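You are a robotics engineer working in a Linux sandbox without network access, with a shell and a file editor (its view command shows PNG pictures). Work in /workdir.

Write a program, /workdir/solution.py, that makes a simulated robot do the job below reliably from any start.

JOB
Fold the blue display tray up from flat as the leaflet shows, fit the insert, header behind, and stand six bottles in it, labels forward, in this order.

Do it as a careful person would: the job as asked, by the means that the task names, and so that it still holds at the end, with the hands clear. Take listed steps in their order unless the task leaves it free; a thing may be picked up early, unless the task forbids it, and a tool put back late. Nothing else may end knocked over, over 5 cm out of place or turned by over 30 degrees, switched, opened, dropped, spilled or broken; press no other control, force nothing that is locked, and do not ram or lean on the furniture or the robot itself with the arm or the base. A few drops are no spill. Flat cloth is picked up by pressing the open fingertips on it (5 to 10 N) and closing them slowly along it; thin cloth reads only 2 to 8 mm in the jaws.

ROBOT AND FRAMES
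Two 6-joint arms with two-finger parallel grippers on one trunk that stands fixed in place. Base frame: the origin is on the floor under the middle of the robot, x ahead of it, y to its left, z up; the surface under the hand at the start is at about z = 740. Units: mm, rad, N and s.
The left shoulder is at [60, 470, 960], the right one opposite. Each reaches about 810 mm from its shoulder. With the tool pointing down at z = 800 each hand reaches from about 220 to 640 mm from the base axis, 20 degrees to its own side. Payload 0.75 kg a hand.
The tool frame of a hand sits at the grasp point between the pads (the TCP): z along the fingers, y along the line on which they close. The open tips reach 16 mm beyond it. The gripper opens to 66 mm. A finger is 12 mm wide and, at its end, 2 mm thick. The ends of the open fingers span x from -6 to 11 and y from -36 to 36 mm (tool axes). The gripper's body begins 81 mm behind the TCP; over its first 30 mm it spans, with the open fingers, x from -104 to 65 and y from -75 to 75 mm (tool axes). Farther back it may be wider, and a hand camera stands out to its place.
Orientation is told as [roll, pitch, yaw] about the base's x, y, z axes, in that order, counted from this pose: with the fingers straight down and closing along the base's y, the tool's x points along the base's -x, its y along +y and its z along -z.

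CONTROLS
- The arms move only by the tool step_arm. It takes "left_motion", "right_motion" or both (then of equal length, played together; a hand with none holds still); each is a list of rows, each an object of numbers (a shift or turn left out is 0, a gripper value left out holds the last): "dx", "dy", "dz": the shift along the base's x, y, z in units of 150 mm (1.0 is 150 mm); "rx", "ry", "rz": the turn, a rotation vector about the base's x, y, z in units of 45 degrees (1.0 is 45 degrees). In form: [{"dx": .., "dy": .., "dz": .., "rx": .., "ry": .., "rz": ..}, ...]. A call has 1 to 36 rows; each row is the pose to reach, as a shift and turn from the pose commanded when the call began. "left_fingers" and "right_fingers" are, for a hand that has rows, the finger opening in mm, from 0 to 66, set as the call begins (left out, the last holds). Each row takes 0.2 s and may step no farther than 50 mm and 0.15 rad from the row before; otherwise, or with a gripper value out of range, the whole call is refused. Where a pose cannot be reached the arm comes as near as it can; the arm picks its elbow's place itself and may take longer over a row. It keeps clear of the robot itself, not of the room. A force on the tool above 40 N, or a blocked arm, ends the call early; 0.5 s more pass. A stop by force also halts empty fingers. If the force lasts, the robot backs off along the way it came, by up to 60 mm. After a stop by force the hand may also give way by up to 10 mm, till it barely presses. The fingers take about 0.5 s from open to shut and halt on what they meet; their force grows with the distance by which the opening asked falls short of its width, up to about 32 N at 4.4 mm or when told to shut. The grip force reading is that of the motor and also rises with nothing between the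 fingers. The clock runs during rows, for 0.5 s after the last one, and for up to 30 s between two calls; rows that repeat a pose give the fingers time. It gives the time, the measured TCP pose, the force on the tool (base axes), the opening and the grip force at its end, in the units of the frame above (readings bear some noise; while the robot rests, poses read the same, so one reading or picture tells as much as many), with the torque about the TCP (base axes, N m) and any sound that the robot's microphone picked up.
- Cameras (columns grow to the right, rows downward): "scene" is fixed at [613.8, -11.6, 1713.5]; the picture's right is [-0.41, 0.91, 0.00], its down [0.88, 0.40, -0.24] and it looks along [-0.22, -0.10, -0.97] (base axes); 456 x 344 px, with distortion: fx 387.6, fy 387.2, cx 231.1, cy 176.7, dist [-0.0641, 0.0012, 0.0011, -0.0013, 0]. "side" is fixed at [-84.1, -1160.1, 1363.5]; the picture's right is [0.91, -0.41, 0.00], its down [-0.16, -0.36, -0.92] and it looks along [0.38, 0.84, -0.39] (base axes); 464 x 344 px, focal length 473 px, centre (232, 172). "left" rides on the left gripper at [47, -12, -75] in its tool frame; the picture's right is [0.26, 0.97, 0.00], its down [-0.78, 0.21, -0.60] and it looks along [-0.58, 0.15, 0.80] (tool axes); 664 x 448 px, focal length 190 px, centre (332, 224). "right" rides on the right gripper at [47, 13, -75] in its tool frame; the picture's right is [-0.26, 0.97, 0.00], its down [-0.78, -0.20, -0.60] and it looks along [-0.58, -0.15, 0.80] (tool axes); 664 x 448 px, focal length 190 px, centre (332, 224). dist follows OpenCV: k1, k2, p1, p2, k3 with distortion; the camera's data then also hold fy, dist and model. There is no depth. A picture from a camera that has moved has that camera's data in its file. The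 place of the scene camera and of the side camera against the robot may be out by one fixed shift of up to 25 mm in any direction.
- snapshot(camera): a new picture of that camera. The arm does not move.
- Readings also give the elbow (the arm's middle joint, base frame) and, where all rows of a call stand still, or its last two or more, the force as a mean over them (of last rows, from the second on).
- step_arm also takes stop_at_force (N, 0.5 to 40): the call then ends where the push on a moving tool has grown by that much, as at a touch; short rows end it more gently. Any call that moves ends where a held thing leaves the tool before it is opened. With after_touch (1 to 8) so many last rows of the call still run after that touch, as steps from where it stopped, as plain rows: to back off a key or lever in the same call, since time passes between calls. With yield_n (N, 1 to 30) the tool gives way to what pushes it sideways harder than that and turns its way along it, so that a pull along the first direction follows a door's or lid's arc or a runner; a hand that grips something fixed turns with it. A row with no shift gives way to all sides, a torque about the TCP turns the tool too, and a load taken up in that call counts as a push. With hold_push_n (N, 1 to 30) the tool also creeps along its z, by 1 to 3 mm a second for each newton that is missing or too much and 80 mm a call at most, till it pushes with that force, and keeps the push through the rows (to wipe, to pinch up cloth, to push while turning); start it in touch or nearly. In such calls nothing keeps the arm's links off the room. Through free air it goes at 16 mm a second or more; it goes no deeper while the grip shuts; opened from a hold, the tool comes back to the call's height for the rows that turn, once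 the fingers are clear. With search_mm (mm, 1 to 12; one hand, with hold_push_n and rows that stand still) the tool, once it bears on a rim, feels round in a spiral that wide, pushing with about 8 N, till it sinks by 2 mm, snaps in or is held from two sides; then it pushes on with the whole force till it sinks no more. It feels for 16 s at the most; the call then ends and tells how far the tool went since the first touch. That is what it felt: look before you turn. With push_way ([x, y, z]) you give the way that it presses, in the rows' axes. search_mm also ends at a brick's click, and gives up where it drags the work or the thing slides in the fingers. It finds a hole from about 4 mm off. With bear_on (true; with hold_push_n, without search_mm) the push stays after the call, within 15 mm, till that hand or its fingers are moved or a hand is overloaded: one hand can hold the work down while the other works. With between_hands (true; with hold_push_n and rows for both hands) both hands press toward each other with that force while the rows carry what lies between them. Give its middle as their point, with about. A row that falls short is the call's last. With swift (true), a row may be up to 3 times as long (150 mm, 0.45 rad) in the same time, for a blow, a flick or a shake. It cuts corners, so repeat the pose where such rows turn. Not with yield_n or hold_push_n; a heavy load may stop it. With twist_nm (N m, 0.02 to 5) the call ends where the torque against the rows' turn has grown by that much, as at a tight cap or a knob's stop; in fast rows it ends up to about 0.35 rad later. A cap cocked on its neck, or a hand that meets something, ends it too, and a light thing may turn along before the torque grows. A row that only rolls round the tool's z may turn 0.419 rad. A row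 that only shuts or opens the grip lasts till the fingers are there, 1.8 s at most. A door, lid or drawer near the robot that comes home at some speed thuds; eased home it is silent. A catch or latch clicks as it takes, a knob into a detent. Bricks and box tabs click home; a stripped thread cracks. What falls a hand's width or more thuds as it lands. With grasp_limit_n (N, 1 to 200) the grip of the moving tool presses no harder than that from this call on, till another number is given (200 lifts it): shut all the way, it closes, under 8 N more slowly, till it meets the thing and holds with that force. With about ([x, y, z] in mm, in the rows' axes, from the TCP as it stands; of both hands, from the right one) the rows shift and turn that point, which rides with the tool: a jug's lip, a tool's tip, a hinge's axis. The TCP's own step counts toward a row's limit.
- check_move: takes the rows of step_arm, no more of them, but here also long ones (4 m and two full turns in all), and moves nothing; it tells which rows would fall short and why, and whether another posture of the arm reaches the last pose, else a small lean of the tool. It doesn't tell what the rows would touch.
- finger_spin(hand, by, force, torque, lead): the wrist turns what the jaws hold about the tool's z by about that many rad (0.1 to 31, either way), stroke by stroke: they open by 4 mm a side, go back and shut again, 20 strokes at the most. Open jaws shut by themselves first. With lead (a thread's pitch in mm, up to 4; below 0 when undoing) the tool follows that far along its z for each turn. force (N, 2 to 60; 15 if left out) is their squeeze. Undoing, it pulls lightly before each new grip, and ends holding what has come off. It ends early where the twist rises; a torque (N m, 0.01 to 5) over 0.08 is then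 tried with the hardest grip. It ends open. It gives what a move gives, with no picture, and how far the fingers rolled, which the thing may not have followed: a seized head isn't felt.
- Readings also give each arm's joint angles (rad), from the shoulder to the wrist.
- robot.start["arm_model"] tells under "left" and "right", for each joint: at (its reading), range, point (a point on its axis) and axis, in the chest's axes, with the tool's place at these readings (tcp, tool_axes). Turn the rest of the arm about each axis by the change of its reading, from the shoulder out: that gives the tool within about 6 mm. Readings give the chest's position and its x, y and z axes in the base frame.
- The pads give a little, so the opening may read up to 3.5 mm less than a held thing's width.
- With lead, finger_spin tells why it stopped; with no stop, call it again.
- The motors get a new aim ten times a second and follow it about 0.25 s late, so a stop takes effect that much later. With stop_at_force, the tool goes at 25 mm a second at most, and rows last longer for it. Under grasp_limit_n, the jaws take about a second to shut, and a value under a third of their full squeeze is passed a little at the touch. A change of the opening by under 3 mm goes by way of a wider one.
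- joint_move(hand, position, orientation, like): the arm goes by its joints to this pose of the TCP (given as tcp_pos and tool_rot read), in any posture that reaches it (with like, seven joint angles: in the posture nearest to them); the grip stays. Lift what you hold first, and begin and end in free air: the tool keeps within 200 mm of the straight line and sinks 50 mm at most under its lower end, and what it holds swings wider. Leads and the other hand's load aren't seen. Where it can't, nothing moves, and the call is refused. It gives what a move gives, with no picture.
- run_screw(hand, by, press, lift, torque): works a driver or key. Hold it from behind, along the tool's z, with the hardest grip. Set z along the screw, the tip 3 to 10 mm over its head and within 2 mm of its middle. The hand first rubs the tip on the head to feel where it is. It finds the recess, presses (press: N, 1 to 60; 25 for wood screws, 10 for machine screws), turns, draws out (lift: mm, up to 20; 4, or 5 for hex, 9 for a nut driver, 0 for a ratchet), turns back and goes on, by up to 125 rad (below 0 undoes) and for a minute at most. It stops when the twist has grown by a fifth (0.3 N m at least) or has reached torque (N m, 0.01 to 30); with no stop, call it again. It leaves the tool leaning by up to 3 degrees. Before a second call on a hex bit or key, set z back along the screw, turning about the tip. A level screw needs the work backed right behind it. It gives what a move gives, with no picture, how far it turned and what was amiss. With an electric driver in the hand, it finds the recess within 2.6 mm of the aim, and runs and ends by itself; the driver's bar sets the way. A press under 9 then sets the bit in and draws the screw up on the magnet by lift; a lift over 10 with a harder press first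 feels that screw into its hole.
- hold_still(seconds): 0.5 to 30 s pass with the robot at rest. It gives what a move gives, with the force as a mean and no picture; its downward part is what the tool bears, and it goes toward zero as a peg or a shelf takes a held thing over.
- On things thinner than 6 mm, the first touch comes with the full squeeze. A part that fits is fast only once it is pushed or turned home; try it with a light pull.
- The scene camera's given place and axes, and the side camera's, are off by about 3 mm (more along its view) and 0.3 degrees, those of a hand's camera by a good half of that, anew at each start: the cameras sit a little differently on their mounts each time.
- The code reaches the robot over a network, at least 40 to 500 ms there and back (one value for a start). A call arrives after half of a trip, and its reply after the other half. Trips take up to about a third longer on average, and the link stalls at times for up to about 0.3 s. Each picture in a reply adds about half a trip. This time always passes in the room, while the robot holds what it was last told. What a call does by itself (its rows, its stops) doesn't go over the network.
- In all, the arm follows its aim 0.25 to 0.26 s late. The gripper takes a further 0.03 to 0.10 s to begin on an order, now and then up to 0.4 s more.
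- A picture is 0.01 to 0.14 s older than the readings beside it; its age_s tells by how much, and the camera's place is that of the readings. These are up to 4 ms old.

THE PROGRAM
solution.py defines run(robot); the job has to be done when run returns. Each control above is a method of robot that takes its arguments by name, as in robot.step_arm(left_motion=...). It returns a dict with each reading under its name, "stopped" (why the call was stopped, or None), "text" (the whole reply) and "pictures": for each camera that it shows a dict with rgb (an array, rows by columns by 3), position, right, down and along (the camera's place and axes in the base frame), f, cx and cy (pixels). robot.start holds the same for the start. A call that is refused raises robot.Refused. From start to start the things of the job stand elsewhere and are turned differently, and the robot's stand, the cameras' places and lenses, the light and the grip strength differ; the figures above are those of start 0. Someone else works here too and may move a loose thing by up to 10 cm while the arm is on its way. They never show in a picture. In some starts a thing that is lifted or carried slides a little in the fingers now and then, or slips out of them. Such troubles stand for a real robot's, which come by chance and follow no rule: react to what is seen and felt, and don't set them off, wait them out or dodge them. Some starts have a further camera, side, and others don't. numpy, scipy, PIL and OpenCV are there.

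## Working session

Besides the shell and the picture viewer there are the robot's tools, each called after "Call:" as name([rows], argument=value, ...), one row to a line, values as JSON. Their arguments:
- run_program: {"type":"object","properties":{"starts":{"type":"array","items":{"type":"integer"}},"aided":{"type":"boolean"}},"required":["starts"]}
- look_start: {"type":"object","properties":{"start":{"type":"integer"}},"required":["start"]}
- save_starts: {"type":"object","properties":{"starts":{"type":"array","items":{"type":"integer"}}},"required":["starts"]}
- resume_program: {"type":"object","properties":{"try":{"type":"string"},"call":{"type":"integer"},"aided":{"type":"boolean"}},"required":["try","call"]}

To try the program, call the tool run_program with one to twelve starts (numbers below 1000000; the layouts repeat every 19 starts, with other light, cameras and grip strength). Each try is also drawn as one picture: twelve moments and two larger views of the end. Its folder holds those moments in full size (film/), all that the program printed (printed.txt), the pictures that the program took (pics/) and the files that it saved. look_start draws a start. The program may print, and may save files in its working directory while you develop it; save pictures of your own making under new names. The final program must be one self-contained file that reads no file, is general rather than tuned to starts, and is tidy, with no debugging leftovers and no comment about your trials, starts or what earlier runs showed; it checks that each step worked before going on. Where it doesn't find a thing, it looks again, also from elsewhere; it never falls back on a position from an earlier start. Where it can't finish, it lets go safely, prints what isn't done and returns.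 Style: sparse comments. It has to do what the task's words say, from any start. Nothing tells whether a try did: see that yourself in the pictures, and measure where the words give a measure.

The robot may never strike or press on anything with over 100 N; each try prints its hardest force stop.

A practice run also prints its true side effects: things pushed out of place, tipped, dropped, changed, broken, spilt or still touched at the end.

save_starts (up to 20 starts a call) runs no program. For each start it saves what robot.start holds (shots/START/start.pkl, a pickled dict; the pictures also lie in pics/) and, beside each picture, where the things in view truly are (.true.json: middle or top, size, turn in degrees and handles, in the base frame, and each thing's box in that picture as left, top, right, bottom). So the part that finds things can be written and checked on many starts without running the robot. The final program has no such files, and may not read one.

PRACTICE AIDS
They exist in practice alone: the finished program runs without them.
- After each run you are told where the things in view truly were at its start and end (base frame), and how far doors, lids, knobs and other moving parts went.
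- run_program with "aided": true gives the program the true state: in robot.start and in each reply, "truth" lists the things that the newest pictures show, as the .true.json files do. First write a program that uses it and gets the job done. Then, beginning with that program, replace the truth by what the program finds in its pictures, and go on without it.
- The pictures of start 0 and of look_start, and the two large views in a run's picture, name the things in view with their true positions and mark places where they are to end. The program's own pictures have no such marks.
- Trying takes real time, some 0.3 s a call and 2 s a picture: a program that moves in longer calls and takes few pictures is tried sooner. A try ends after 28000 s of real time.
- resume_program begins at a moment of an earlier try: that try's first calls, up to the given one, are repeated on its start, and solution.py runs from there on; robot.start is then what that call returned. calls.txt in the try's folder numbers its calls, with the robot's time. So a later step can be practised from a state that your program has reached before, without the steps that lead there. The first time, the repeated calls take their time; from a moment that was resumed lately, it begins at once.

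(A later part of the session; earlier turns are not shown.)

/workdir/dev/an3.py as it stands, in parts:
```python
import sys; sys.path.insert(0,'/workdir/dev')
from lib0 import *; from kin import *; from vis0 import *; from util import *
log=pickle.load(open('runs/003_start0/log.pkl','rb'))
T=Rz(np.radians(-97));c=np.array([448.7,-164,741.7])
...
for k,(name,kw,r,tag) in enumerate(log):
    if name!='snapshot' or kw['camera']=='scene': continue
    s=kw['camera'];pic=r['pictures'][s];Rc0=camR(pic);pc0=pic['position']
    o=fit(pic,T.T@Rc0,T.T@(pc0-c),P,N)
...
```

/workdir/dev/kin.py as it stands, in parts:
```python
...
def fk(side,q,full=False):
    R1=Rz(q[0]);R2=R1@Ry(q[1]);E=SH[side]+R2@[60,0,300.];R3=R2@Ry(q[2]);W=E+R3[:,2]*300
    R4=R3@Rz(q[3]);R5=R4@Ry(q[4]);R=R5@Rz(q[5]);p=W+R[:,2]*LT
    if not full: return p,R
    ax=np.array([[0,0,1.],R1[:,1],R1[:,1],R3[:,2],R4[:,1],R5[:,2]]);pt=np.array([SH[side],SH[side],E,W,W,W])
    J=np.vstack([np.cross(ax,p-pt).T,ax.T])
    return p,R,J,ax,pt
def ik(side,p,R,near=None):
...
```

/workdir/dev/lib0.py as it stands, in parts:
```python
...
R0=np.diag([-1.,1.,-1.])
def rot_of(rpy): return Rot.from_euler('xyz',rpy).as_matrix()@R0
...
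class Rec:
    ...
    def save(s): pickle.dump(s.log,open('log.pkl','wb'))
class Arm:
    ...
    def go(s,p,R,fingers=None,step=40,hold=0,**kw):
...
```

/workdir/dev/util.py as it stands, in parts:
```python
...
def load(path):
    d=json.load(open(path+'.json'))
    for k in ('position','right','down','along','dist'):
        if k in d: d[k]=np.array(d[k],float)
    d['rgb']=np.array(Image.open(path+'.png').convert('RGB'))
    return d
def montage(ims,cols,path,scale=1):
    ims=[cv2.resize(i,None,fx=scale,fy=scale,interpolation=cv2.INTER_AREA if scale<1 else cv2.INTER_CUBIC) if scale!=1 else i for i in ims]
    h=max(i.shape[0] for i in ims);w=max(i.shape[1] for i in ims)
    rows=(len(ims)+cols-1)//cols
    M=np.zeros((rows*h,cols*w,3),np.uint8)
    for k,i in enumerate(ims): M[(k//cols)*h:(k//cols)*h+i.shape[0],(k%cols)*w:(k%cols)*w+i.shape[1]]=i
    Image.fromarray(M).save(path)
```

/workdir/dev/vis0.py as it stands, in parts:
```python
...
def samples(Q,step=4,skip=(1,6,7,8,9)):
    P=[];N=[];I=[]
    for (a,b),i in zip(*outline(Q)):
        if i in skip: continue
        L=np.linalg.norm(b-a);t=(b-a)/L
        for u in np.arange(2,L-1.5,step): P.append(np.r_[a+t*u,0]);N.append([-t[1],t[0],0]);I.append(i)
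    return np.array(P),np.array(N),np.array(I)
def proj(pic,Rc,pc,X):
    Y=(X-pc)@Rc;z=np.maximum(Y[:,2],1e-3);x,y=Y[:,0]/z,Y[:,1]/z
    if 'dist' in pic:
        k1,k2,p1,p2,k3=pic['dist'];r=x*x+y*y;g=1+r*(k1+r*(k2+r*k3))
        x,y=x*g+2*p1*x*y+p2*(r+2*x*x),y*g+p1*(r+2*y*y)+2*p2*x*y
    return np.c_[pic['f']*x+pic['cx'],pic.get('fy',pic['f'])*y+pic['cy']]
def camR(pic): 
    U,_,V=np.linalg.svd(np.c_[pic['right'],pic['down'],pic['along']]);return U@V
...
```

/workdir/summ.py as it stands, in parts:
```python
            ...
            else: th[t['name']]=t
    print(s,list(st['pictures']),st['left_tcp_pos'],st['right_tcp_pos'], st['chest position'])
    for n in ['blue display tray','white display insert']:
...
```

View /workdir/pics/a.png

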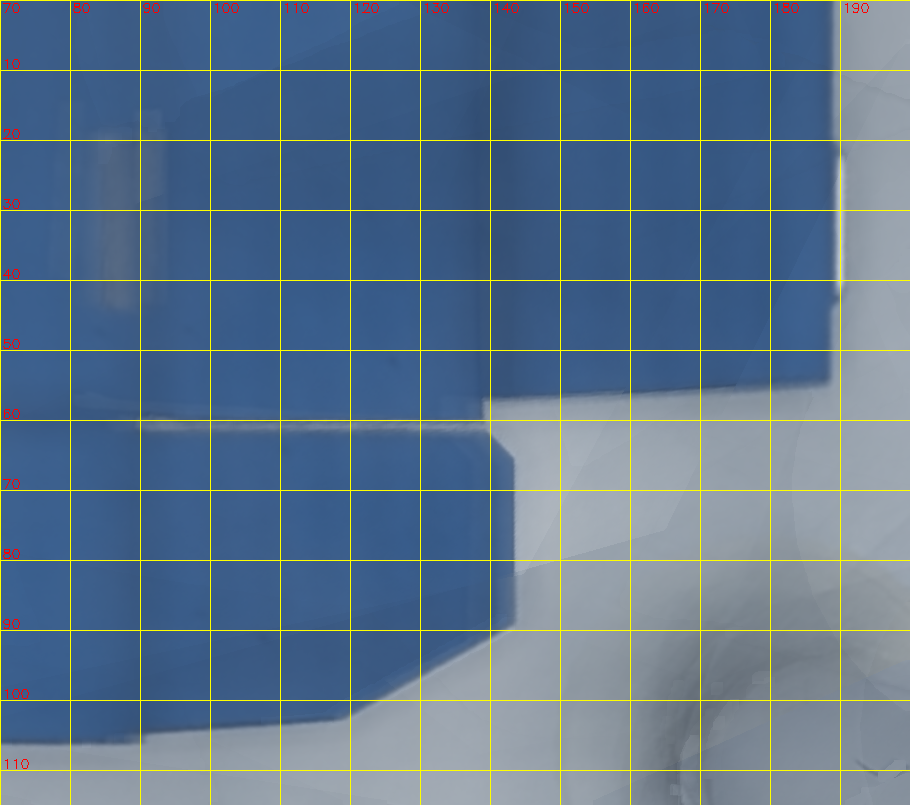

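```bash
cd /workdir; cat > dev/an4.py <<'E'
import sys; sys.path.insert(0,'/workdir/dev')
from lib0 import *; from kin import *; from vis0 import *; from util import *
log=pickle.load(open('runs/003_start0/log.pkl','rb'))
T=Rz(np.radians(-97));c=np.array([448.7,-164,741.7])
Q=np.array([(0,106),(88.6,106),(88.6,104.7),(117,104),(141,90),(141,65),(137,61),(90,61),(90,58.5),(138,58.5),(138,56.5),(188.5,56),(188.5,0)],float)
pics=[r['pictures'][kw['camera']] for name,kw,r,tag in log if name=='snapshot' and kw['camera']!='scene']
poses=[(T.T@camR(p),T.T@(p['position']-c)) for p in pics]
from scipy.optimize import least_squares
def mkQ(g):
    q=Q.copy();q[2,1]=g[0];q[3]=g[1:3];q[4]=g[3:5];q[5,0]=g[3];q[10,1]=g[5];q[11]=g[6:8];q[12,0]=g[6];return q
g=np.array([104.7,117,104,141,90,56.5,188.5,56,0.5,-.5,-.5])
for it in range(4):
    q=mkQ(g);P,N,I=samples(q,skip=(1,5,6,7,8,9));obs=[]
    keep=~((I==11)&(abs(abs(P[:,1])-31)<13));P,N,I=P[keep],N[keep],I[keep]
    for j,p in enumerate(pics):
        o=fit(p,*poses[j],P,N,ranges=(30,20,12,8,5,4,3,3) if it==0 else (5,3,3))
        if o is None or o[2].sum()<75: continue
        Rc,pc,m,r0,mm,top,sd=o;poses[j]=(Rc,pc)
        u=proj(p,Rc,pc,P[m])-.5;t=proj(p,Rc,pc,P[m]+np.cross(N[m],[0,0,1])*.1)-.5-u;n=np.c_[t[:,1],-t[:,0]];n/=np.linalg.norm(n,axis=1)[:,None]
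        n*=np.sign(((proj(p,Rc,pc,P[m]+N[m]*.1)-.5-u)*n).sum(1))[:,None]
        obs.append((j,P[m],I[m],u-n*r0[:,None],n,top))
    def res(x):
        q2=mkQ(x[:11]);out=[]
        for k,(j,Pm,Im,tg,n,top) in enumerate(obs):
            sg=np.sign(Pm[:,:2]);a=q[Im];b=q[Im+1];f=((abs(Pm[:,:2])-a)*(b-a)).sum(1)/((b-a)**2).sum(1)
            X=np.c_[(q2[Im]+(q2[Im+1]-q2[Im])*f[:,None])*sg,-x[8]*(~top)]
            d=x[11+6*k:17+6*k];Rc,pc=poses[j]
            out.append(((proj(pics[j],Rot.from_rotvec(d[3:]).as_matrix()@Rc,pc+d[:3],X)+x[9:11]*0-.5-tg)*n).sum(1))
        return np.concatenate(out)
    r=least_squares(res,np.r_[g,np.zeros(6*len(obs))],loss='soft_l1',f_scale=.3,max_nfev=8,x_scale='jac')
    g=r.x[:11];np.set_printoptions(precision=2);print(len(obs),g,np.median(abs(r.fun)))
    for k,o in enumerate(obs):
        d=r.x[11+6*k:17+6*k];Rc,pc=poses[o[0]];poses[o[0]]=(Rot.from_rotvec(d[3:]).as_matrix()@Rc,pc+d[:3])
pickle.dump(([o[0] for o in obs],poses),open('dev/poses3.pkl','wb'))
S=7
xs=np.arange(70,200,1/S);ys=np.arange(0,115,1/S);X,Y=np.meshgrid(xs,ys);num=den=0
for o in obs:
    pic=pics[o[0]];Rc,pc=poses[o[0]]
    for sx in(1,-1):
      for sy in (1,-1):
        W=np.c_[X.ravel()*sx,Y.ravel()*sy,X.ravel()*0];u=(proj(pic,Rc,pc,W)-.5).astype(np.float32).reshape(*X.shape,2)
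        im=cv2.remap(pic['rgb'],u[...,0],u[...,1],cv2.INTER_CUBIC).astype(float)
        d=np.linalg.norm(W-pc,axis=1).reshape(X.shape);w=(pc[2]/d)**6/d**3*(cv2.erode(im.max(2),np.ones((9,9)))>70)*(((W-pc)@Rc)[:,2]>10).reshape(X.shape)
        num=num+im*w[...,None];den=den+w
out=(num/(den[...,None]+1e-20)).astype(np.uint8).copy()
for x in range(70,200,10): cv2.line(out,((x-70)*S,0),((x-70)*S,out.shape[0]),(255,255,0),1);cv2.putText(out,str(x),((x-70)*S+2,12),0,.45,(255,0,0))
for y in range(0,115,10): cv2.line(out,(0,y*S),(out.shape[1],y*S),(255,255,0),1);cv2.putText(out,str(y),(2,y*S-2),0,.45,(255,0,0))
Image.fromarray(out).save('pics/a.png')
E
time python3 dev/an4.py
```

```text
31 [104.53 117.22 102.66 142.43  88.78  56.99 188.4   54.05   0.85  -0.5   -0.5 ] 0.15200769707130113
31 [104.51 118.37 102.57 143.48  88.57  56.76 189.08  53.61   2.34  -0.5   -0.5 ] 0.09536213976983444
31 [104.5  118.31 102.55 143.48  88.54  56.77 189.1   53.61   1.08  -0.5   -0.5 ] 0.09747954064658743
31 [104.49 118.3  102.55 143.49  88.52  56.79 189.13  53.63   0.86  -0.5   -0.5 ] 0.09416576393478403
real	0m20.185s
user	0m32.551s
sys	0m0.647s
```

View /workdir/pics/a.png

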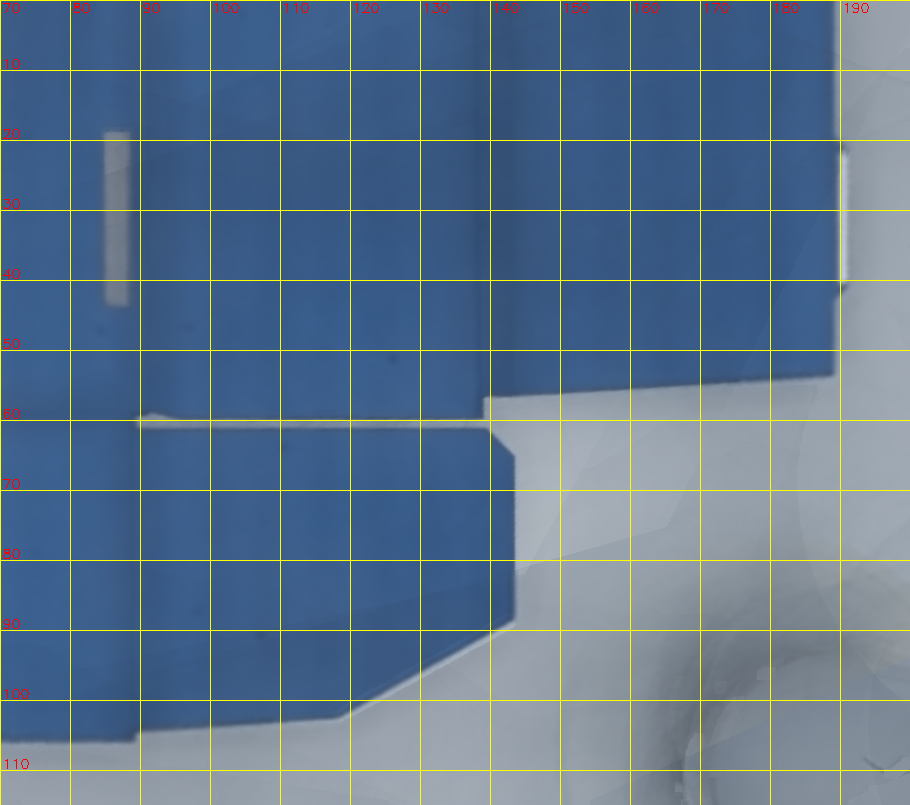

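```bash
cd /workdir; cat > dev/an5.py <<'E'
import sys; sys.path.insert(0,'/workdir/dev')
from lib0 import *; from kin import *; from vis0 import *; from util import *
from scipy.optimize import least_squares
log=pickle.load(open('runs/003_start0/log.pkl','rb'))
T=Rz(np.radians(-97));c=np.array([448.7,-164,741.6])
good,poses=pickle.load(open('dev/poses3.pkl','rb'))
D=[];j=0
for name,kw,r,tag in log:
    if name=='step_arm': last=r
    if name!='snapshot' or kw['camera']=='scene': continue
    s=kw['camera'];pic=r['pictures'][s];Rc0=camR(pic);pc0=pic['position']
    if j in good:
        Rc,pc=poses[j];Rw=T@Rc;pw=T@pc+c;dR=Rw@Rc0.T
        tcp=np.array(last[s+'_tcp_pos']);tt=pw+dR@(tcp-pc0)
        Rr=rot_of(last[s+'_tool_rot']);q=qs(s,last[s+'_joint angles']);qr=ik(s,tcp,Rr,q)
        p,R,J,ax,pt=fk(s,qr,True);Jm=J.copy();Jm[:3]/=1000
        tau=Jm.T@np.r_[last[s+'_ft_force'],last[s+'_ft_torque']]
        e=np.r_[tt-tcp,Rot.from_matrix(dR).as_rotvec()]
        D.append((s,qr,e,tau,J,Rr))
        print(s[0],'tcp',tt-tcp,'rot',np.degrees(e[3:]),'dq',(np.linalg.solve(J,e)*1000).round(),'q',qr,'tau',(tau*10).round())
    j+=1
pickle.dump(D,open('dev/D3.pkl','wb'))
E
python3 dev/an5.py
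```

```text
r tcp [ 5.3 -6.6 -6.4] rot [-2.4  1.5  0.6] dq [-21.  24. -27.  24.  46. -57.] q [ 0.8  0.2  2.  -0.2  0.5  1.2] tau [-4. -4. -4. -1. -0.  0.]
r tcp [ 0.  -2.2 -2.2] rot [-0.7  2.1  1.8] dq [ -4.  43. -72.  -4.  75. -11.] q [ 0.5  1.   0.9  0.4  1.4 -0.1] tau [ 2.  2. 16. -1. 14.  0.]
r tcp [-2.   3.2  0.4] rot [0.9 1.4 2.4] dq [ -2.  24. -35.  -4.  56. -12.] q [ 0.5  0.6  1.8  0.9  1.  -1.2] tau [-5.  8. -9.  1. -9. -0.]
r tcp [ 3.2 -7.1 -4.5] rot [-2.1  1.7  0.8] dq [-15.  24. -26.   1.  46. -34.] q [ 0.8  0.4  1.7 -0.1  0.9  1.2] tau [-4.  4. 16. -1.  9. -0.]
r tcp [ 4.5 -3.7 -5.4] rot [-0.2  4.4  1.7] dq [ -18.  100. -157.   22.  137.   -7.] q [ 0.5  0.9  0.9  0.4  1.6 -1. ] tau [ 8.  5. 16.  0. 13.  1.]
r tcp [ 1.4  0.4 -5.9] rot [-0.6  2.2  1.9] dq [-11.  32. -44.  -2.  63. -23.] q [0.5 0.5 1.8 0.5 0.5 0.3] tau [-6.  7. -8. -0. -6. -0.]
r tcp [-0.1 -3.7 -0.5] rot [-1.2  2.3  1.1] dq [ -5.  28. -41.  -2.  58. -22.] q [ 0.7  0.8  1.1  0.1  1.6 -0.6] tau [ 2.  9. 17.  1. 10.  1.]
r tcp [ 0.4  1.  -4.3] rot [-0.4  2.   1.9] dq [ -5.  32. -44.  -3.  58. -17.] q [ 0.4  0.5  1.7  0.4  0.8 -0.2] tau [-1.  5. -9.  0. -7. -0.]
r tcp [ 1.7 -5.  -2.7] rot [-2.   1.7  0.6] dq [ -7.  27. -36.  -4.  51. -24.] q [ 0.8  0.8  1.3 -0.2  1.3 -0.1] tau [-2.  6. 16.  1. 10.  1.]
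r tcp [ 1.7 -0.7 -6.7] rot [-1.   2.2  1.4] dq [ -9.  30. -41.  11.  57. -36.] q [ 0.5  0.5  1.8  0.2  0.4 -0.1] tau [  2.   6. -10.   0.  -5.  -0.]
r tcp [ 4.4 -6.6 -5.9] rot [-2.1  1.6  0.5] dq [-15.  27. -31.   8.  45. -39.] q [ 0.6  0.4  1.9 -0.2  0.6  1. ] tau [ 2. 12.  7.  1.  0. -0.]
r tcp [ 1.4 -5.  -1.2] rot [-1.2  2.1  1.3] dq [ -9.  28. -36.  -4.  54. -26.] q [0.7 0.6 1.3 0.1 1.6 0.4] tau [ 3.  8. 18. -1. 10.  0.]
r tcp [ 0.8 -3.7 -0.8] rot [-1.   2.1  1.6] dq [ -5.  34. -50.  -4.  62. -19.] q [0.6 0.7 1.1 0.2 1.7 0.1] tau [ 0. -0. 14. -1. 13.  1.]
r tcp [-1.  -1.   0.6] rot [0.2 1.9 2.2] dq [ -2.  29. -45.  -1.  61. -11.] q [ 0.4  0.7  1.3  0.6  1.5 -0.7] tau [ 3. -6. -7.  4. -2.  1.]
r tcp [ 0.4 -2.5 -1.7] rot [-0.8  2.4  1.3] dq [ -5.  36. -54.  -1.  64. -20.] q [ 0.5  0.7  1.1  0.1  1.5 -0.4] tau [ 2.  6. 14.  0. 10. -0.]
r tcp [-0.1  0.7 -3.3] rot [0.1 1.4 2.6] dq [ -7.  33. -47.  -7.  62. -12.] q [0.5 0.6 1.5 0.8 1.  0.5] tau [-3.  7. -9.  1. -9. -1.]
l tcp [ 0.1  0.1 -2.2] rot [ 3.1 -3.8 -6.2] dq [-11.  15. -30.  56.  33.  82.] q [-1.1  1.   1.  -0.1  0.8 -1.4] tau [ 1. -7. -1.  0.  2.  0.]
l tcp [-2.3  0.3 -7.2] rot [ 2.5 -4.4 -5.5] dq [-14.  36. -71.  74.  47.  53.] q [-0.8  1.2  0.6 -0.6  1.  -0.3] tau [-6.  1.  6. -0.  7. -0.]
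l tcp [ 1.9  1.4 -1.5] rot [ 3.  -3.2 -6. ] dq [-13.  20. -38.  59.  39.  78.] q [-1.   0.9  0.9 -0.1  1.1 -1.4] tau [-0.  9. -0. -0. -5.  0.]
l tcp [-0.6 -0.7 -3.8] rot [ 3.7 -4.2 -5.4] dq [-14.  36. -71.  67.  52.  68.] q [-0.9  1.2  0.6 -0.2  0.9 -1.2] tau [-3.  7. 15. -0. 13. -0.]
l tcp [ 0.9 -0.4 -1.7] rot [ 3.6 -3.5 -5.9] dq [-14.  24. -48.  61.  46.  75.] q [-0.9  0.9  1.  -0.1  0.9 -0.8] tau [  5.  -1. -12.   1. -11.  -1.]
l tcp [ 3.   0.8 -0.2] rot [ 3.  -2.6 -6.3] dq [-12.  22. -46.  56.  44.  82.] q [-1.   1.   0.9  0.   1.1 -0.7] tau [-0. 12. 20. -1. 13. -1.]
l tcp [ 0.  -0.9 -2.5] rot [ 4.1 -3.8 -5.5] dq [-15.  22. -41.  64.  36.  75.] q [-0.9  1.   0.8 -0.1  0.9 -1.3] tau [1. 9. 8. 0. 4. 0.]
l tcp [-1.  -1.2 -2. ] rot [ 3.  -3.4 -6.7] dq [-10.  16. -37.  54.  44.  80.] q [-1.   0.8  1.3 -0.3  0.6 -0.1] tau [  4.   0. -14.  -0.  -9.   0.]
l tcp [-0.2  0.6 -4.3] rot [ 2.5 -3.8 -6.3] dq [-13.  24. -48.  65.  43.  69.] q [-1.   1.   0.9 -0.3  0.9 -0.5] tau [-6.  6. 17.  1. 13.  0.]
l tcp [ 2.5 -1.7  3.1] rot [ 4.  -2.9 -6. ] dq [-12.  14. -29.  50.  32.  92.] q [-1.1  0.9  1.1  0.4  0.9 -1.7] tau [5. 7. 6. 1. 2. 1.]
l tcp [-1.8 -1.  -4.1] rot [ 3.  -3.7 -6.5] dq [-12.  19. -39.  70.  42.  64.] q [-0.8  0.7  1.3 -0.5  0.7  0.1] tau [-3. 10.  8.  1.  3. -0.]
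l tcp [ 2.7 -1.1  1.7] rot [ 3.9 -3.1 -5.8] dq [-11.  21. -46.  50.  45.  90.] q [-1.1  0.9  1.   0.2  0.9 -1.2] tau [ 4.  5. 16.  0. 12.  0.]
l tcp [ 0.7  1.2 -3.8] rot [ 2.8 -3.3 -6. ] dq [-14.  29. -59.  65.  49.  67.] q [-0.9  1.   0.8 -0.3  1.1 -0.8] tau [-1.  6. 18.  1. 16. -0.]
l tcp [ 2.2  1.4 -2.6] rot [ 3.3 -3.  -5.7] dq [-13.  29. -55.  60.  46.  76.] q [-0.9  0.9  0.8 -0.1  1.2 -1. ] tau [ 5.  7. -1.  2. -5.  0.]
l tcp [-1.2 -0.1 -6.2] rot [ 2.6 -4.2 -5.9] dq [-13.  36. -72.  72.  51.  57.] q [-0.8  1.1  0.7 -0.5  1.  -0.2] tau [-0. -9. -3. -1.  2. -0.]
```

```bash
cd /workdir; cat > dev/an6.py <<'E'
import sys; sys.path.insert(0,'/workdir/dev')
from lib0 import *; from kin import *
D=pickle.load(open('dev/D3.pkl','rb'))
np.set_printoptions(precision=2)
def feats(s,q,tau,J,R,which):
    p,R,J,ax,pt=fk(s,q,True);cols=[];sd=[]
    E,W=pt[2],pt[3]
    ms=[(0.8,(SH[s]+E)/2,1),(0.9,(E+W)/2,2),(0.9,W+R[:,2]*90,5)]
    g=np.array([sum(m*9.81*np.cross(c-pt[j],[0,0,-1])@ax[j]/1000 for m,c,k in ms if k>=j) for j in range(6)])
    if 'q' in which: cols+=list(J.T);sd+=[.05]*6
    if 't' in which:
        for i in range(3): cols.append(np.r_[R[:,i],0,0,0]);sd.append(5)
        for i in range(3): cols.append(np.r_[0,0,0,R[:,i]]);sd.append(.05)
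    if 'b' in which:
        for i in range(3): cols.append(np.eye(6)[i]);sd.append(3)
        for i in range(3): e=np.eye(3)[i];cols.append(np.r_[np.cross(e,p-SH[s]),e]);sd.append(.02)
    if 'g' in which:
        for j in (1,2,3,4): cols.append(J[:,j]*g[j]);sd.append(.02)
    if 'f' in which:
        for j in range(6): cols.append(J[:,j]*tau[j]);sd.append(.01)
    return np.array(cols).T,np.array(sd)
w=np.array([1,1,1,200,200,200])/0.5
for s in ('right','left'):
  for which in ('q','t','qt','qg','qb','qtg','qtb','qtbg','qtbgf'):
    d=[x for x in D if x[0]==s];d=d[:4]+d[5:]
    F=[feats(s,x[1],x[3],x[4],x[5],which) for x in d];sd=F[0][1]
    A=np.array([f[0]*w[:,None] for f in F]);b=np.array([x[2]*w for x in d])
    sol=lambda A,b:np.linalg.lstsq(np.vstack([A.reshape(-1,len(sd)),np.diag(1/sd)]),np.r_[b.ravel(),sd*0],rcond=None)[0]
    loo=np.array([A[i]@sol(np.delete(A,i,0),np.delete(b,i,0))-b[i] for i in range(len(d))])/w*[1,1,1,57.3,57.3,57.3]
    x=sol(A,b)
    print(s,which,np.sqrt((loo**2).mean(0)),(x*np.where(sd<1,1000,1)).round(1) if which in('qtg','qtbgf','qg') else '')
E
python3 dev/an6.py
```

```text
right q [1.16 2.19 0.89 0.17 0.18 0.15] 
right t [2.3  2.74 2.77 1.4  0.92 0.5 ] 
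right qt [0.87 1.02 1.06 0.14 0.17 0.12] 
right qg [1.28 2.01 0.58 0.28 0.16 0.12] [ -7.1  42.1 -42.9  -3.7  55.1 -21.6  -1.7   1.5 -15.3  -0.1]
right qb [1.13 1.07 0.55 0.1  0.07 0.06] 
right qtg [0.61 1.   0.43 0.18 0.15 0.1 ] [ -5.5  35.  -15.7  -4.1  51.6  -9.9  -3.3  -0.5   1.9  -1.5   2.6  -9.9  -2.2  -2.7  -6.4  -3.8]
right qtb [0.38 0.2  0.37 0.05 0.07 0.04] 
right qtbg [0.36 0.24 0.32 0.06 0.08 0.04] 
right qtbgf [0.38 0.26 0.34 0.06 0.09 0.04] [ 3.   6.6 -2.8 -1.1 49.1 -6.9 -2.3  0.4  1.9  1.1 -1.4 -6.9  7.  -2.2 -2.   0.5  2.2  0.5 -0.5 -1.4 -1.1 -2.5 -0.8  0.4 -0.1 -0.1  0.2  1.9]
left q [0.91 1.02 0.57 0.24 0.24 0.26] 
left t [1.83 1.13 2.86 0.95 1.32 0.79] 
left qt [0.6  0.9  0.44 0.14 0.25 0.14] 
left qg [0.78 1.01 0.8  0.23 0.22 0.29] [-12.8   7.7  -4.3  59.1  30.8  76.4   1.   -7.3   8.1   7. ]
left qb [0.51 0.39 0.47 0.04 0.16 0.06] 
left qtg [0.56 0.85 0.66 0.15 0.25 0.14] [-15.9  10.    0.3  61.4  19.3  37.1  -1.9  -0.1  -1.5  -5.    5.5  37.1   0.5  -5.5  -5.   -3.2]
left qtb [0.31 0.35 0.33 0.05 0.14 0.05] 
left qtbg [0.33 0.32 0.3  0.05 0.14 0.05] 
left qtbgf [0.3  0.34 0.38 0.07 0.14 0.06] [-13.  -10.8   5.2  60.   17.7  38.5  -0.9   0.9  -1.    3.7  -0.7  38.5   2.9  -4.4   3.9   9.6   7.   -2.1   0.7  -1.6   4.8  -6.2   0.5   0.4  -0.2  -0.9
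  -0.4   1.9]
```

```bash
cd /workdir; cat > solution.py <<'E'
import sys; sys.path.insert(0,'/workdir/dev')
from lib0 import *
from kin import *
import io,contextlib
def run(robot):
    robot=Rec(robot)
    try:
        with contextlib.redirect_stdout(open('out.txt','w')): main(robot)
    finally: robot.save()
def main(robot):
    R=Arm(robot,'right');L=Arm(robot,'left')
    L.go([330,300,1000],R0)
    R.go([400,-150,860],rot_of([0.3,0,0.3]))
    q0=ik('right',R.p,R.R)
    seq=list(range(0,60,5))+list(range(60,-60,-5))+list(range(-60,20,5))+[20,20,20,10,0,10,20,30,31,32,33,34,35,36,37,38,39,40]
    for k in seq:
        R.go(*fk('right',q0+k*1e-3*np.array([1,1,-1,1,1,1])))
    for k in range(3): robot.hold_still(seconds=3)
    for k in (100,-100,100,-100):
        R.go(*fk('right',q0+k*1e-3*np.array([1,1,-1,1,1,1])),step=10);robot.hold_still(seconds=1)
        R.go(*fk('right',q0),step=10);robot.hold_still(seconds=1)
    for k in (100,-100,100,-100):
        R.go(*fk('right',q0+k*1e-3*np.array([1,1,-1,1,1,1])),step=45);robot.hold_still(seconds=1)
        R.go(*fk('right',q0),step=45);robot.hold_still(seconds=1)
    R.go([330,-100,950],R0)
    L.go([330,130,960],rot_of([0,-1.2,-1.57]))
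    for yaw,w in ((0,66),(0.8,66),(1.57,66),(1.57,0),(-1.57,30)):
        R.go([330,-60,950],rot_of([0,0,yaw]),fingers=w,hold=3)
        robot.snapshot(camera='left');robot.snapshot(camera='right')
E
```

```text
(no output)
```

Call:
run_program(starts=[0])

```text
start 0: the program ran to its end; ended at 141 s after 124 calls; force stops 0; side effects: none; picture: runs/004_start0/film.png
truly, at the start (base frame, mm): blue display tray middle [449.0, -164.0, 741.0], turned -97.0 degrees; white display insert middle [513.0, -486.0, 802.0], turned -10.0 degrees; syrup bottle middle [333.0, 90.0, 788.0], turned -47.0 degrees; syrup bottle middle [307.0, 179.0, 788.0], turned -117.0 degrees; syrup bottle middle [365.0, 22.0, 788.0], turned -98.0 degrees; syrup bottle middle [389.0, 241.0, 788.0], turned -47.0 degrees; syrup bottle middle [461.0, 117.0, 788.0], turned -118.0 degrees; syrup bottle middle [585.0, 130.0, 788.0], turned -80.0 degrees; blue display tray front wall middle [367.0, -154.0, 741.0], turned to -0.0 degrees (shut 90.0, open 0.0); blue display tray right front ear middle [355.0, -267.0, 741.0], turned to -0.0 degrees (shut 90.0, open 0.0); blue display tray right outer wall middle [435.0, -278.0, 741.0], turned to 0.0 degrees (shut 90.0, open 0.0); blue display tray right wall top middle [431.0, -303.0, 741.0], turned to -0.0 degrees (shut 90.0, open 0.0); blue display tray left front ear middle [383.0, -41.0, 741.0], turned to -0.0 degrees (shut 90.0, open 0.0); blue display tray left inner wall middle [469.0, 0.0, 741.0], turned to -0.0 degrees (shut 90.0, open 0.0); blue display tray right inner wall middle [428.0, -329.0, 741.0], turned to -0.0 degrees (shut 90.0, open 0.0); blue display tray back wall middle [530.0, -174.0, 741.0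], turned to -0.0 degrees (shut 90.0, open 0.0)
truly, at the end (base frame, mm): blue display tray middle [449.0, -164.0, 741.0], turned -97.0 degrees; white display insert middle [513.0, -486.0, 802.0], turned -10.0 degrees; syrup bottle middle [333.0, 90.0, 788.0], turned -47.0 degrees; syrup bottle middle [307.0, 179.0, 788.0], turned -117.0 degrees; syrup bottle middle [365.0, 22.0, 788.0], turned -98.0 degrees; syrup bottle middle [389.0, 241.0, 788.0], turned -47.0 degrees; syrup bottle middle [461.0, 117.0, 788.0], turned -118.0 degrees; syrup bottle middle [585.0, 130.0, 788.0], turned -80.0 degrees; blue display tray left front ear middle [383.0, -41.0, 741.0], turned to -0.0 degrees (shut 90.0, open 0.0); blue display tray front wall middle [367.0, -154.0, 741.0], turned to -0.0 degrees (shut 90.0, open 0.0); blue display tray left outer wall middle [463.0, -51.0, 741.0], turned to 0.0 degrees (shut 90.0, open 0.0); blue display tray left wall top middle [466.0, -25.0, 741.0], turned to -0.0 degrees (shut 90.0, open 0.0); blue display tray left inner wall middle [469.0, 0.0, 741.0], turned to -0.0 degrees (shut 90.0, open 0.0); blue display tray right front ear middle [355.0, -267.0, 741.0], turned to -0.0 degrees (shut 90.0, open 0.0); blue display tray left back ear middle [542.0, -61.0, 741.0], turned to 0.0 degrees (shut 90.0, open 0.0); blue display tray back wall middle [530.0, -174.0, 741.0], turned to -0.0 degrees (shut 90.0, open 0.0)
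truly, parts that move: blue display tray front wall turns from 90 (shut) to 0 (open) degrees: -0 at the start, -0 to -0 on the way, -0 at the end; blue display tray right front ear turns from 90 (shut) to 0 (open) degrees: -0 at the start, -0 to -0 on the way, -0 at the end; blue display tray right outer wall turns from 90 (shut) to 0 (open) degrees: 0 at the start, 0 to 0 on the way, 0 at the end; blue display tray right wall top turns from 90 (shut) to 0 (open) degrees: -0 at the start, -0 to -0 on the way, -0 at the end; blue display tray left front ear turns from 90 (shut) to 0 (open) degrees: -0 at the start, -0 to -0 on the way, -0 at the end; blue display tray left inner wall turns from 90 (shut) to 0 (open) degrees: -0 at the start, -0 to -0 on the way, -0 at the end; blue display tray right inner wall turns from 90 (shut) to 0 (open) degrees: -0 at the start, -0 to -0 on the way, -0 at the end; blue display tray back wall turns from 90 (shut) to 0 (open) degrees: -0 at the start, -0 to -0 on the way, -0 at the end
```

```bash
cd /workdir; python3 -c "import matplotlib; print(matplotlib.__version__)"; cat > dev/an7.py <<'E'
import sys; sys.path.insert(0,'/workdir/dev')
from lib0 import *; from kin import *; from util import *
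log=pickle.load(open('runs/004_start0/log.pkl','rb'))
q0=ik('right',np.array([400,-150,860.]),rot_of([0.3,0,0.3]));sg=np.array([1,1,-1,1,1,1])
n=0
for name,kw,r,tag in log[2:]:
    if name=='snapshot': break
    if tag[0]!='right': break
    s='right';q=ik(s,np.array(r[s+'_tcp_pos']),rot_of(r[s+'_tool_rot']));qc=ik(s,tag[1],tag[2])
    n+=1
    if n%2 or n>52: print(name[0],round((qc-q0)[0]*1000),((q-qc)*sg*1000).round().astype(int).tolist(),end=' | ')
ims=[r['pictures']['left']['rgb'] for n,k,r,t in log if n=='snapshot' and k['camera']=='left']
montage([cv2.rotate(i,cv2.ROTATE_180) for i in ims],3,'pics/a.png')
E
python3 dev/an7.py
```

```text
s 0 [2, -27, -18, 0, -2, 2] | s 5 [-4, -22, -24, 4, -10, -5] | s 15 [-8, -19, -29, 6, -11, -8] | s 25 [-9, -17, -26, 6, -6, -5] | s 35 [-7, -16, -26, 5, -11, -6] | s 45 [-8, -18, -30, 7, -16, -9] | s 55 [-5, -18, -28, 4, -13, -2] | s 55 [0, -10, -16, 5, -7, 9] | s 45 [3, 1, -5, 8, 3, 1] | s 35 [5, 8, -9, 11, -2, -6] | s 25 [5, 9, -10, 9, 0, 2] | s 15 [4, 8, -11, 10, -4, 0] | s 5 [4, 10, -6, 11, 0, -3] | s -5 [2, 12, -3, 13, 3, -3] | s -15 [4, 11, -6, 9, -3, -1] | s -25 [5, 10, -6, 11, 1, -1] | s -35 [1, 13, -3, 16, 3, -7] | s -45 [5, 12, -3, 13, 0, -6] | s -55 [2, 13, -3, 15, 1, -4] | s -55 [-2, 4, -12, 12, -2, -11] | s -45 [-9, -6, -21, 10, -5, -8] | s -35 [-9, -12, -19, 10, -2, -5] | s -25 [-7, -13, -23, 4, -10, -10] | s -15 [-8, -14, -20, 6, -4, -8] | s -5 [-10, -16, -24, 8, -9, -10] | s 5 [-10, -16, -24, 8, -9, -6] | s 15 [-9, -14, -23, 8, -6, -9] | s 20 [-7, -16, -25, 6, -9, -7] | s 20 [-6, -15, -23, 4, -6, -5] | s 20 [-7, -16, -25, 6, -8, -7] | s 10 [4, -6, -14, 8, -4, 4] | s 0 [2, 4, -4, 12, 2, 1] | s 10 [-7, -6, -14, 3, -6, -8] | s 20 [-6, -14, -23, 3, -10, -10] | s 30 [-6, -15, -24, 1, -9, -2] | s 31 [-5, -13, -21, -1, -7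, 3] | s 32 [-6, -14, -21, -2, -8, 2] | s 33 [-8, -14, -22, 8, -9, -2] | s 34 [-8, -14, -24, 7, -7, -2] | s 35 [-9, -15, -24, 6, -8, -3] | s 36 [-7, -15, -26, 6, -10, -5] | s 37 [-7, -13, -24, 5, -10, -2] | s 38 [-7, -14, -25, 4, -11, -2] | s 39 [-8, -15, -25, 3, -11, -4] | s 40 [-6, -17, -27, 2, -13, -2] | h 40 [-5, -16, -25, 2, -12, -1] | h 40 [-4, -15, -23, 2, -12, 0] | h 40 [-3, -15, -23, 2, -12, 1] | s 100 [-9, -20, -32, 7, -13, -9] | h 100 [-8, -15, -24, 6, -7, -2] | s 0 [2, 10, -5, 9, 2, 0] | h 0 [1, 9, -6, 9, 3, 0] | s -100 [-1, 9, -2, 20, 7, -12] | h -100 [-1, 9, -2, 20, 8, -12] | s 0 [-7, -16, -25, 8, -5, -13] | h 0 [-7, -15, -22, 8, -4, -13] | s 100 [-7, -21, -29, 5, -11, -2] | h 100 [-7, -21, -28, 4, -10, -1] | s 0 [4, 5, -8, 9, 1, 2] | h 0 [4, 4, -9, 8, -1, 2] | s -100 [-3, 8, -3, 23, 5, -14] | h -100 [-2, 7, -4, 20, 4, -12] | s 0 [-8, -18, -22, 4, -4, -12] | h 0 [-8, -17, -21, 3, -3, -11] | s 100 [-2, -23, -32, -2, -13, -2] | h 100 [-2, -21, -29, -1, -12, 0] | s 0 [1, 12, 0, 14, 4, 5] | h 0 [1, 11, -2, 13, 2, 4] | s -100 [-2, 7, -3, 19, 7, -6] | h -100 [-3, 5, -7, 20, 5, -9] | s 0 [-8, -20, -31, 8, -12, -12] | h 0 [-7, -15, -25, 8, -6, -10] | s 100 [-1, -18, -30, -2, -13, -1] | h 100 [-2, -17, -28, 1, -11, -3] | s 0 [-4, 14, 1, 12, 4, -5] | h 0 [-4, 11, -4, 11, 0, -5] | s -100 [1, 11, -2, 12, 3, -5] | h -100 [1, 7, -8, 13, -3, -7] | s 0 [-3, -17, -23, 7, -5, -13] | h 0 [-4, -14, -21, 8, -3, -11] | s 305 [-2, 7, -17, 1, -8, -7] | Traceback (most recent call last):
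  File "<string>", line 1, in <module>
    import matplotlib; print(matplotlib.__version__)
    ^^^^^^^^^^^^^^^^^
ModuleNotFoundError: No module named 'matplotlib'
```

View /workdir/pics/a.png

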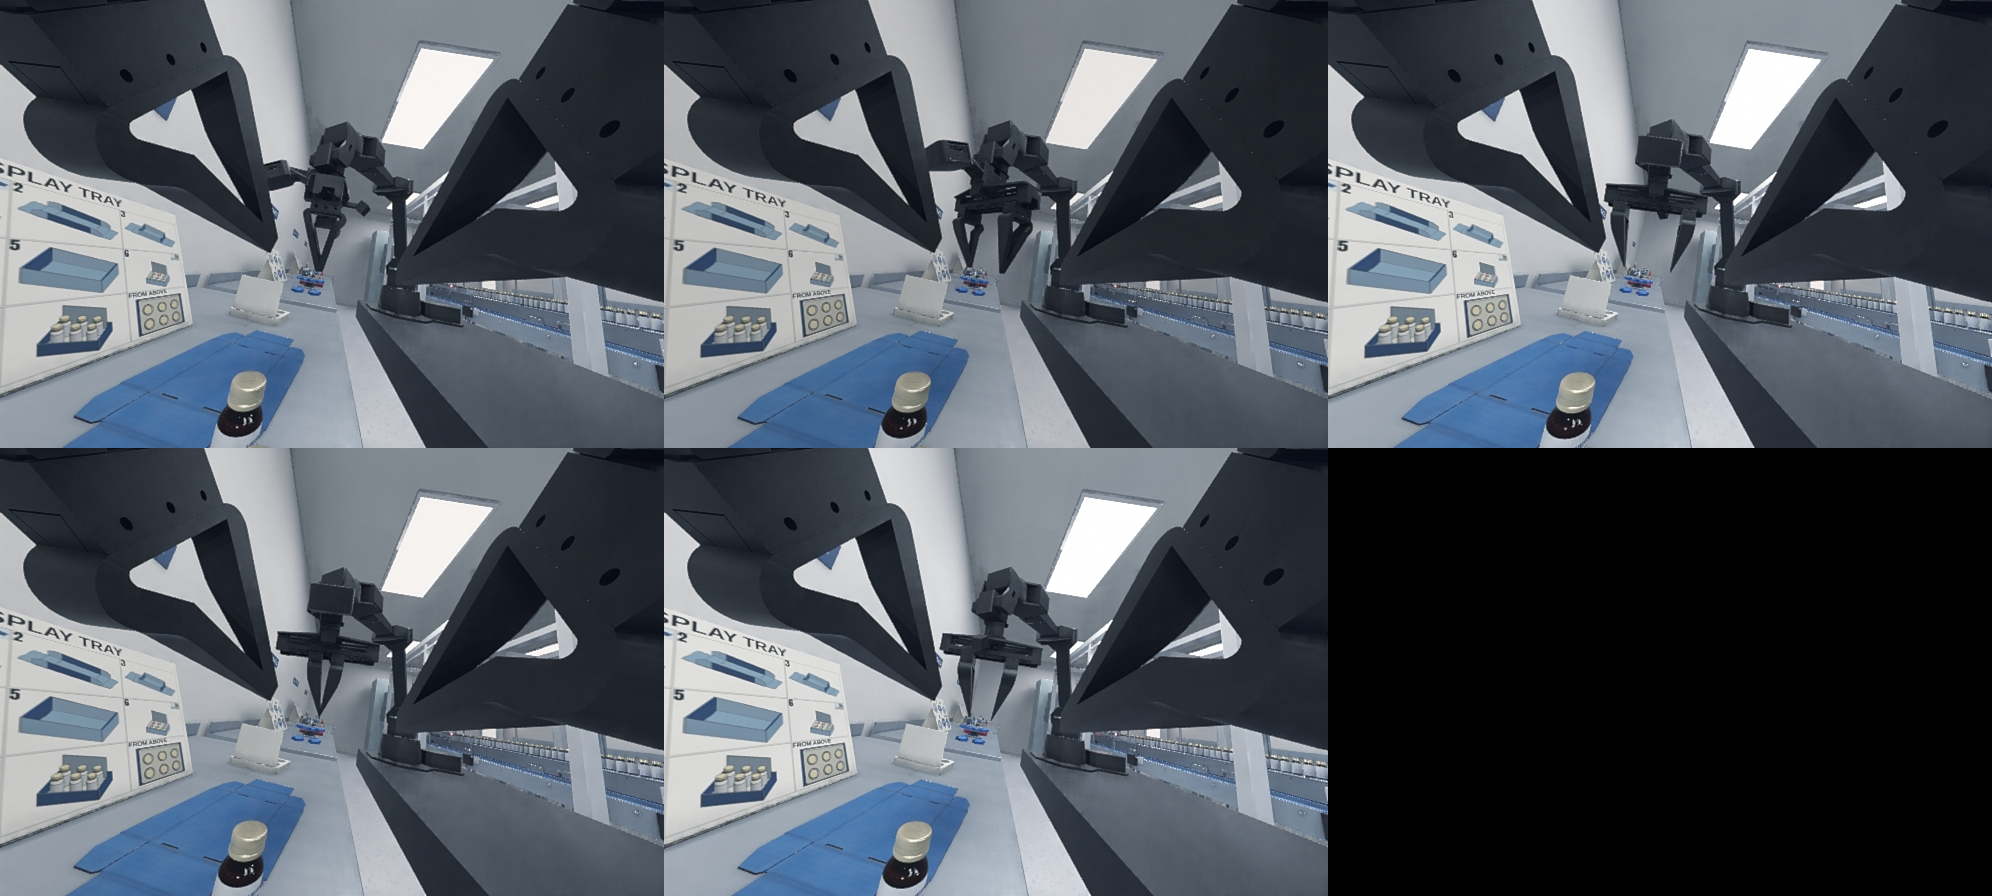

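```bash
cd /workdir; cat > dev/an8.py <<'E'
import sys; sys.path.insert(0,'/workdir/dev')
from lib0 import *; from kin import *; from util import *
log=pickle.load(open('runs/004_start0/log.pkl','rb'))
out=[]
for n,k,r,t in log:
    if n=='step_arm': last=r
    if n=='snapshot' and k['camera']=='right':
        p=r['pictures']['right'];Rr=rot_of(last['right_tool_rot'])
        print(last['right_width'],Rr.T@(p['position']-last['right_tcp_pos']));out.append(p['rgb'])
ims=[]
for i in (2,4,3):
    im=(255*(out[i]/255.)**0.55).astype(np.uint8)[140:420,150:650]
    im=cv2.resize(im,None,fx=2,fy=2,interpolation=cv2.INTER_CUBIC)
    for x in range(150,650,50): cv2.line(im,((x-150)*2,0),((x-150)*2,8),(255,0,0));cv2.putText(im,str(x),((x-150)*2,20),0,.4,(255,0,0))
    for y in range(150,420,50): cv2.line(im,(0,(y-140)*2),(8,(y-140)*2),(255,0,0));cv2.putText(im,str(y),(10,(y-140)*2),0,.4,(255,0,0))
    ims.append(im)
montage(ims,2,'pics/a.png')
E
python3 dev/an8.py
```

```text
65.9 [ 46.2  12.9 -77.4]
65.9 [ 46.5  11.8 -77.6]
65.9 [ 47.1  11.8 -77.8]
0.0 [ 47.   11.5 -77.5]
30.0 [ 47.3  13.5 -77.6]
```

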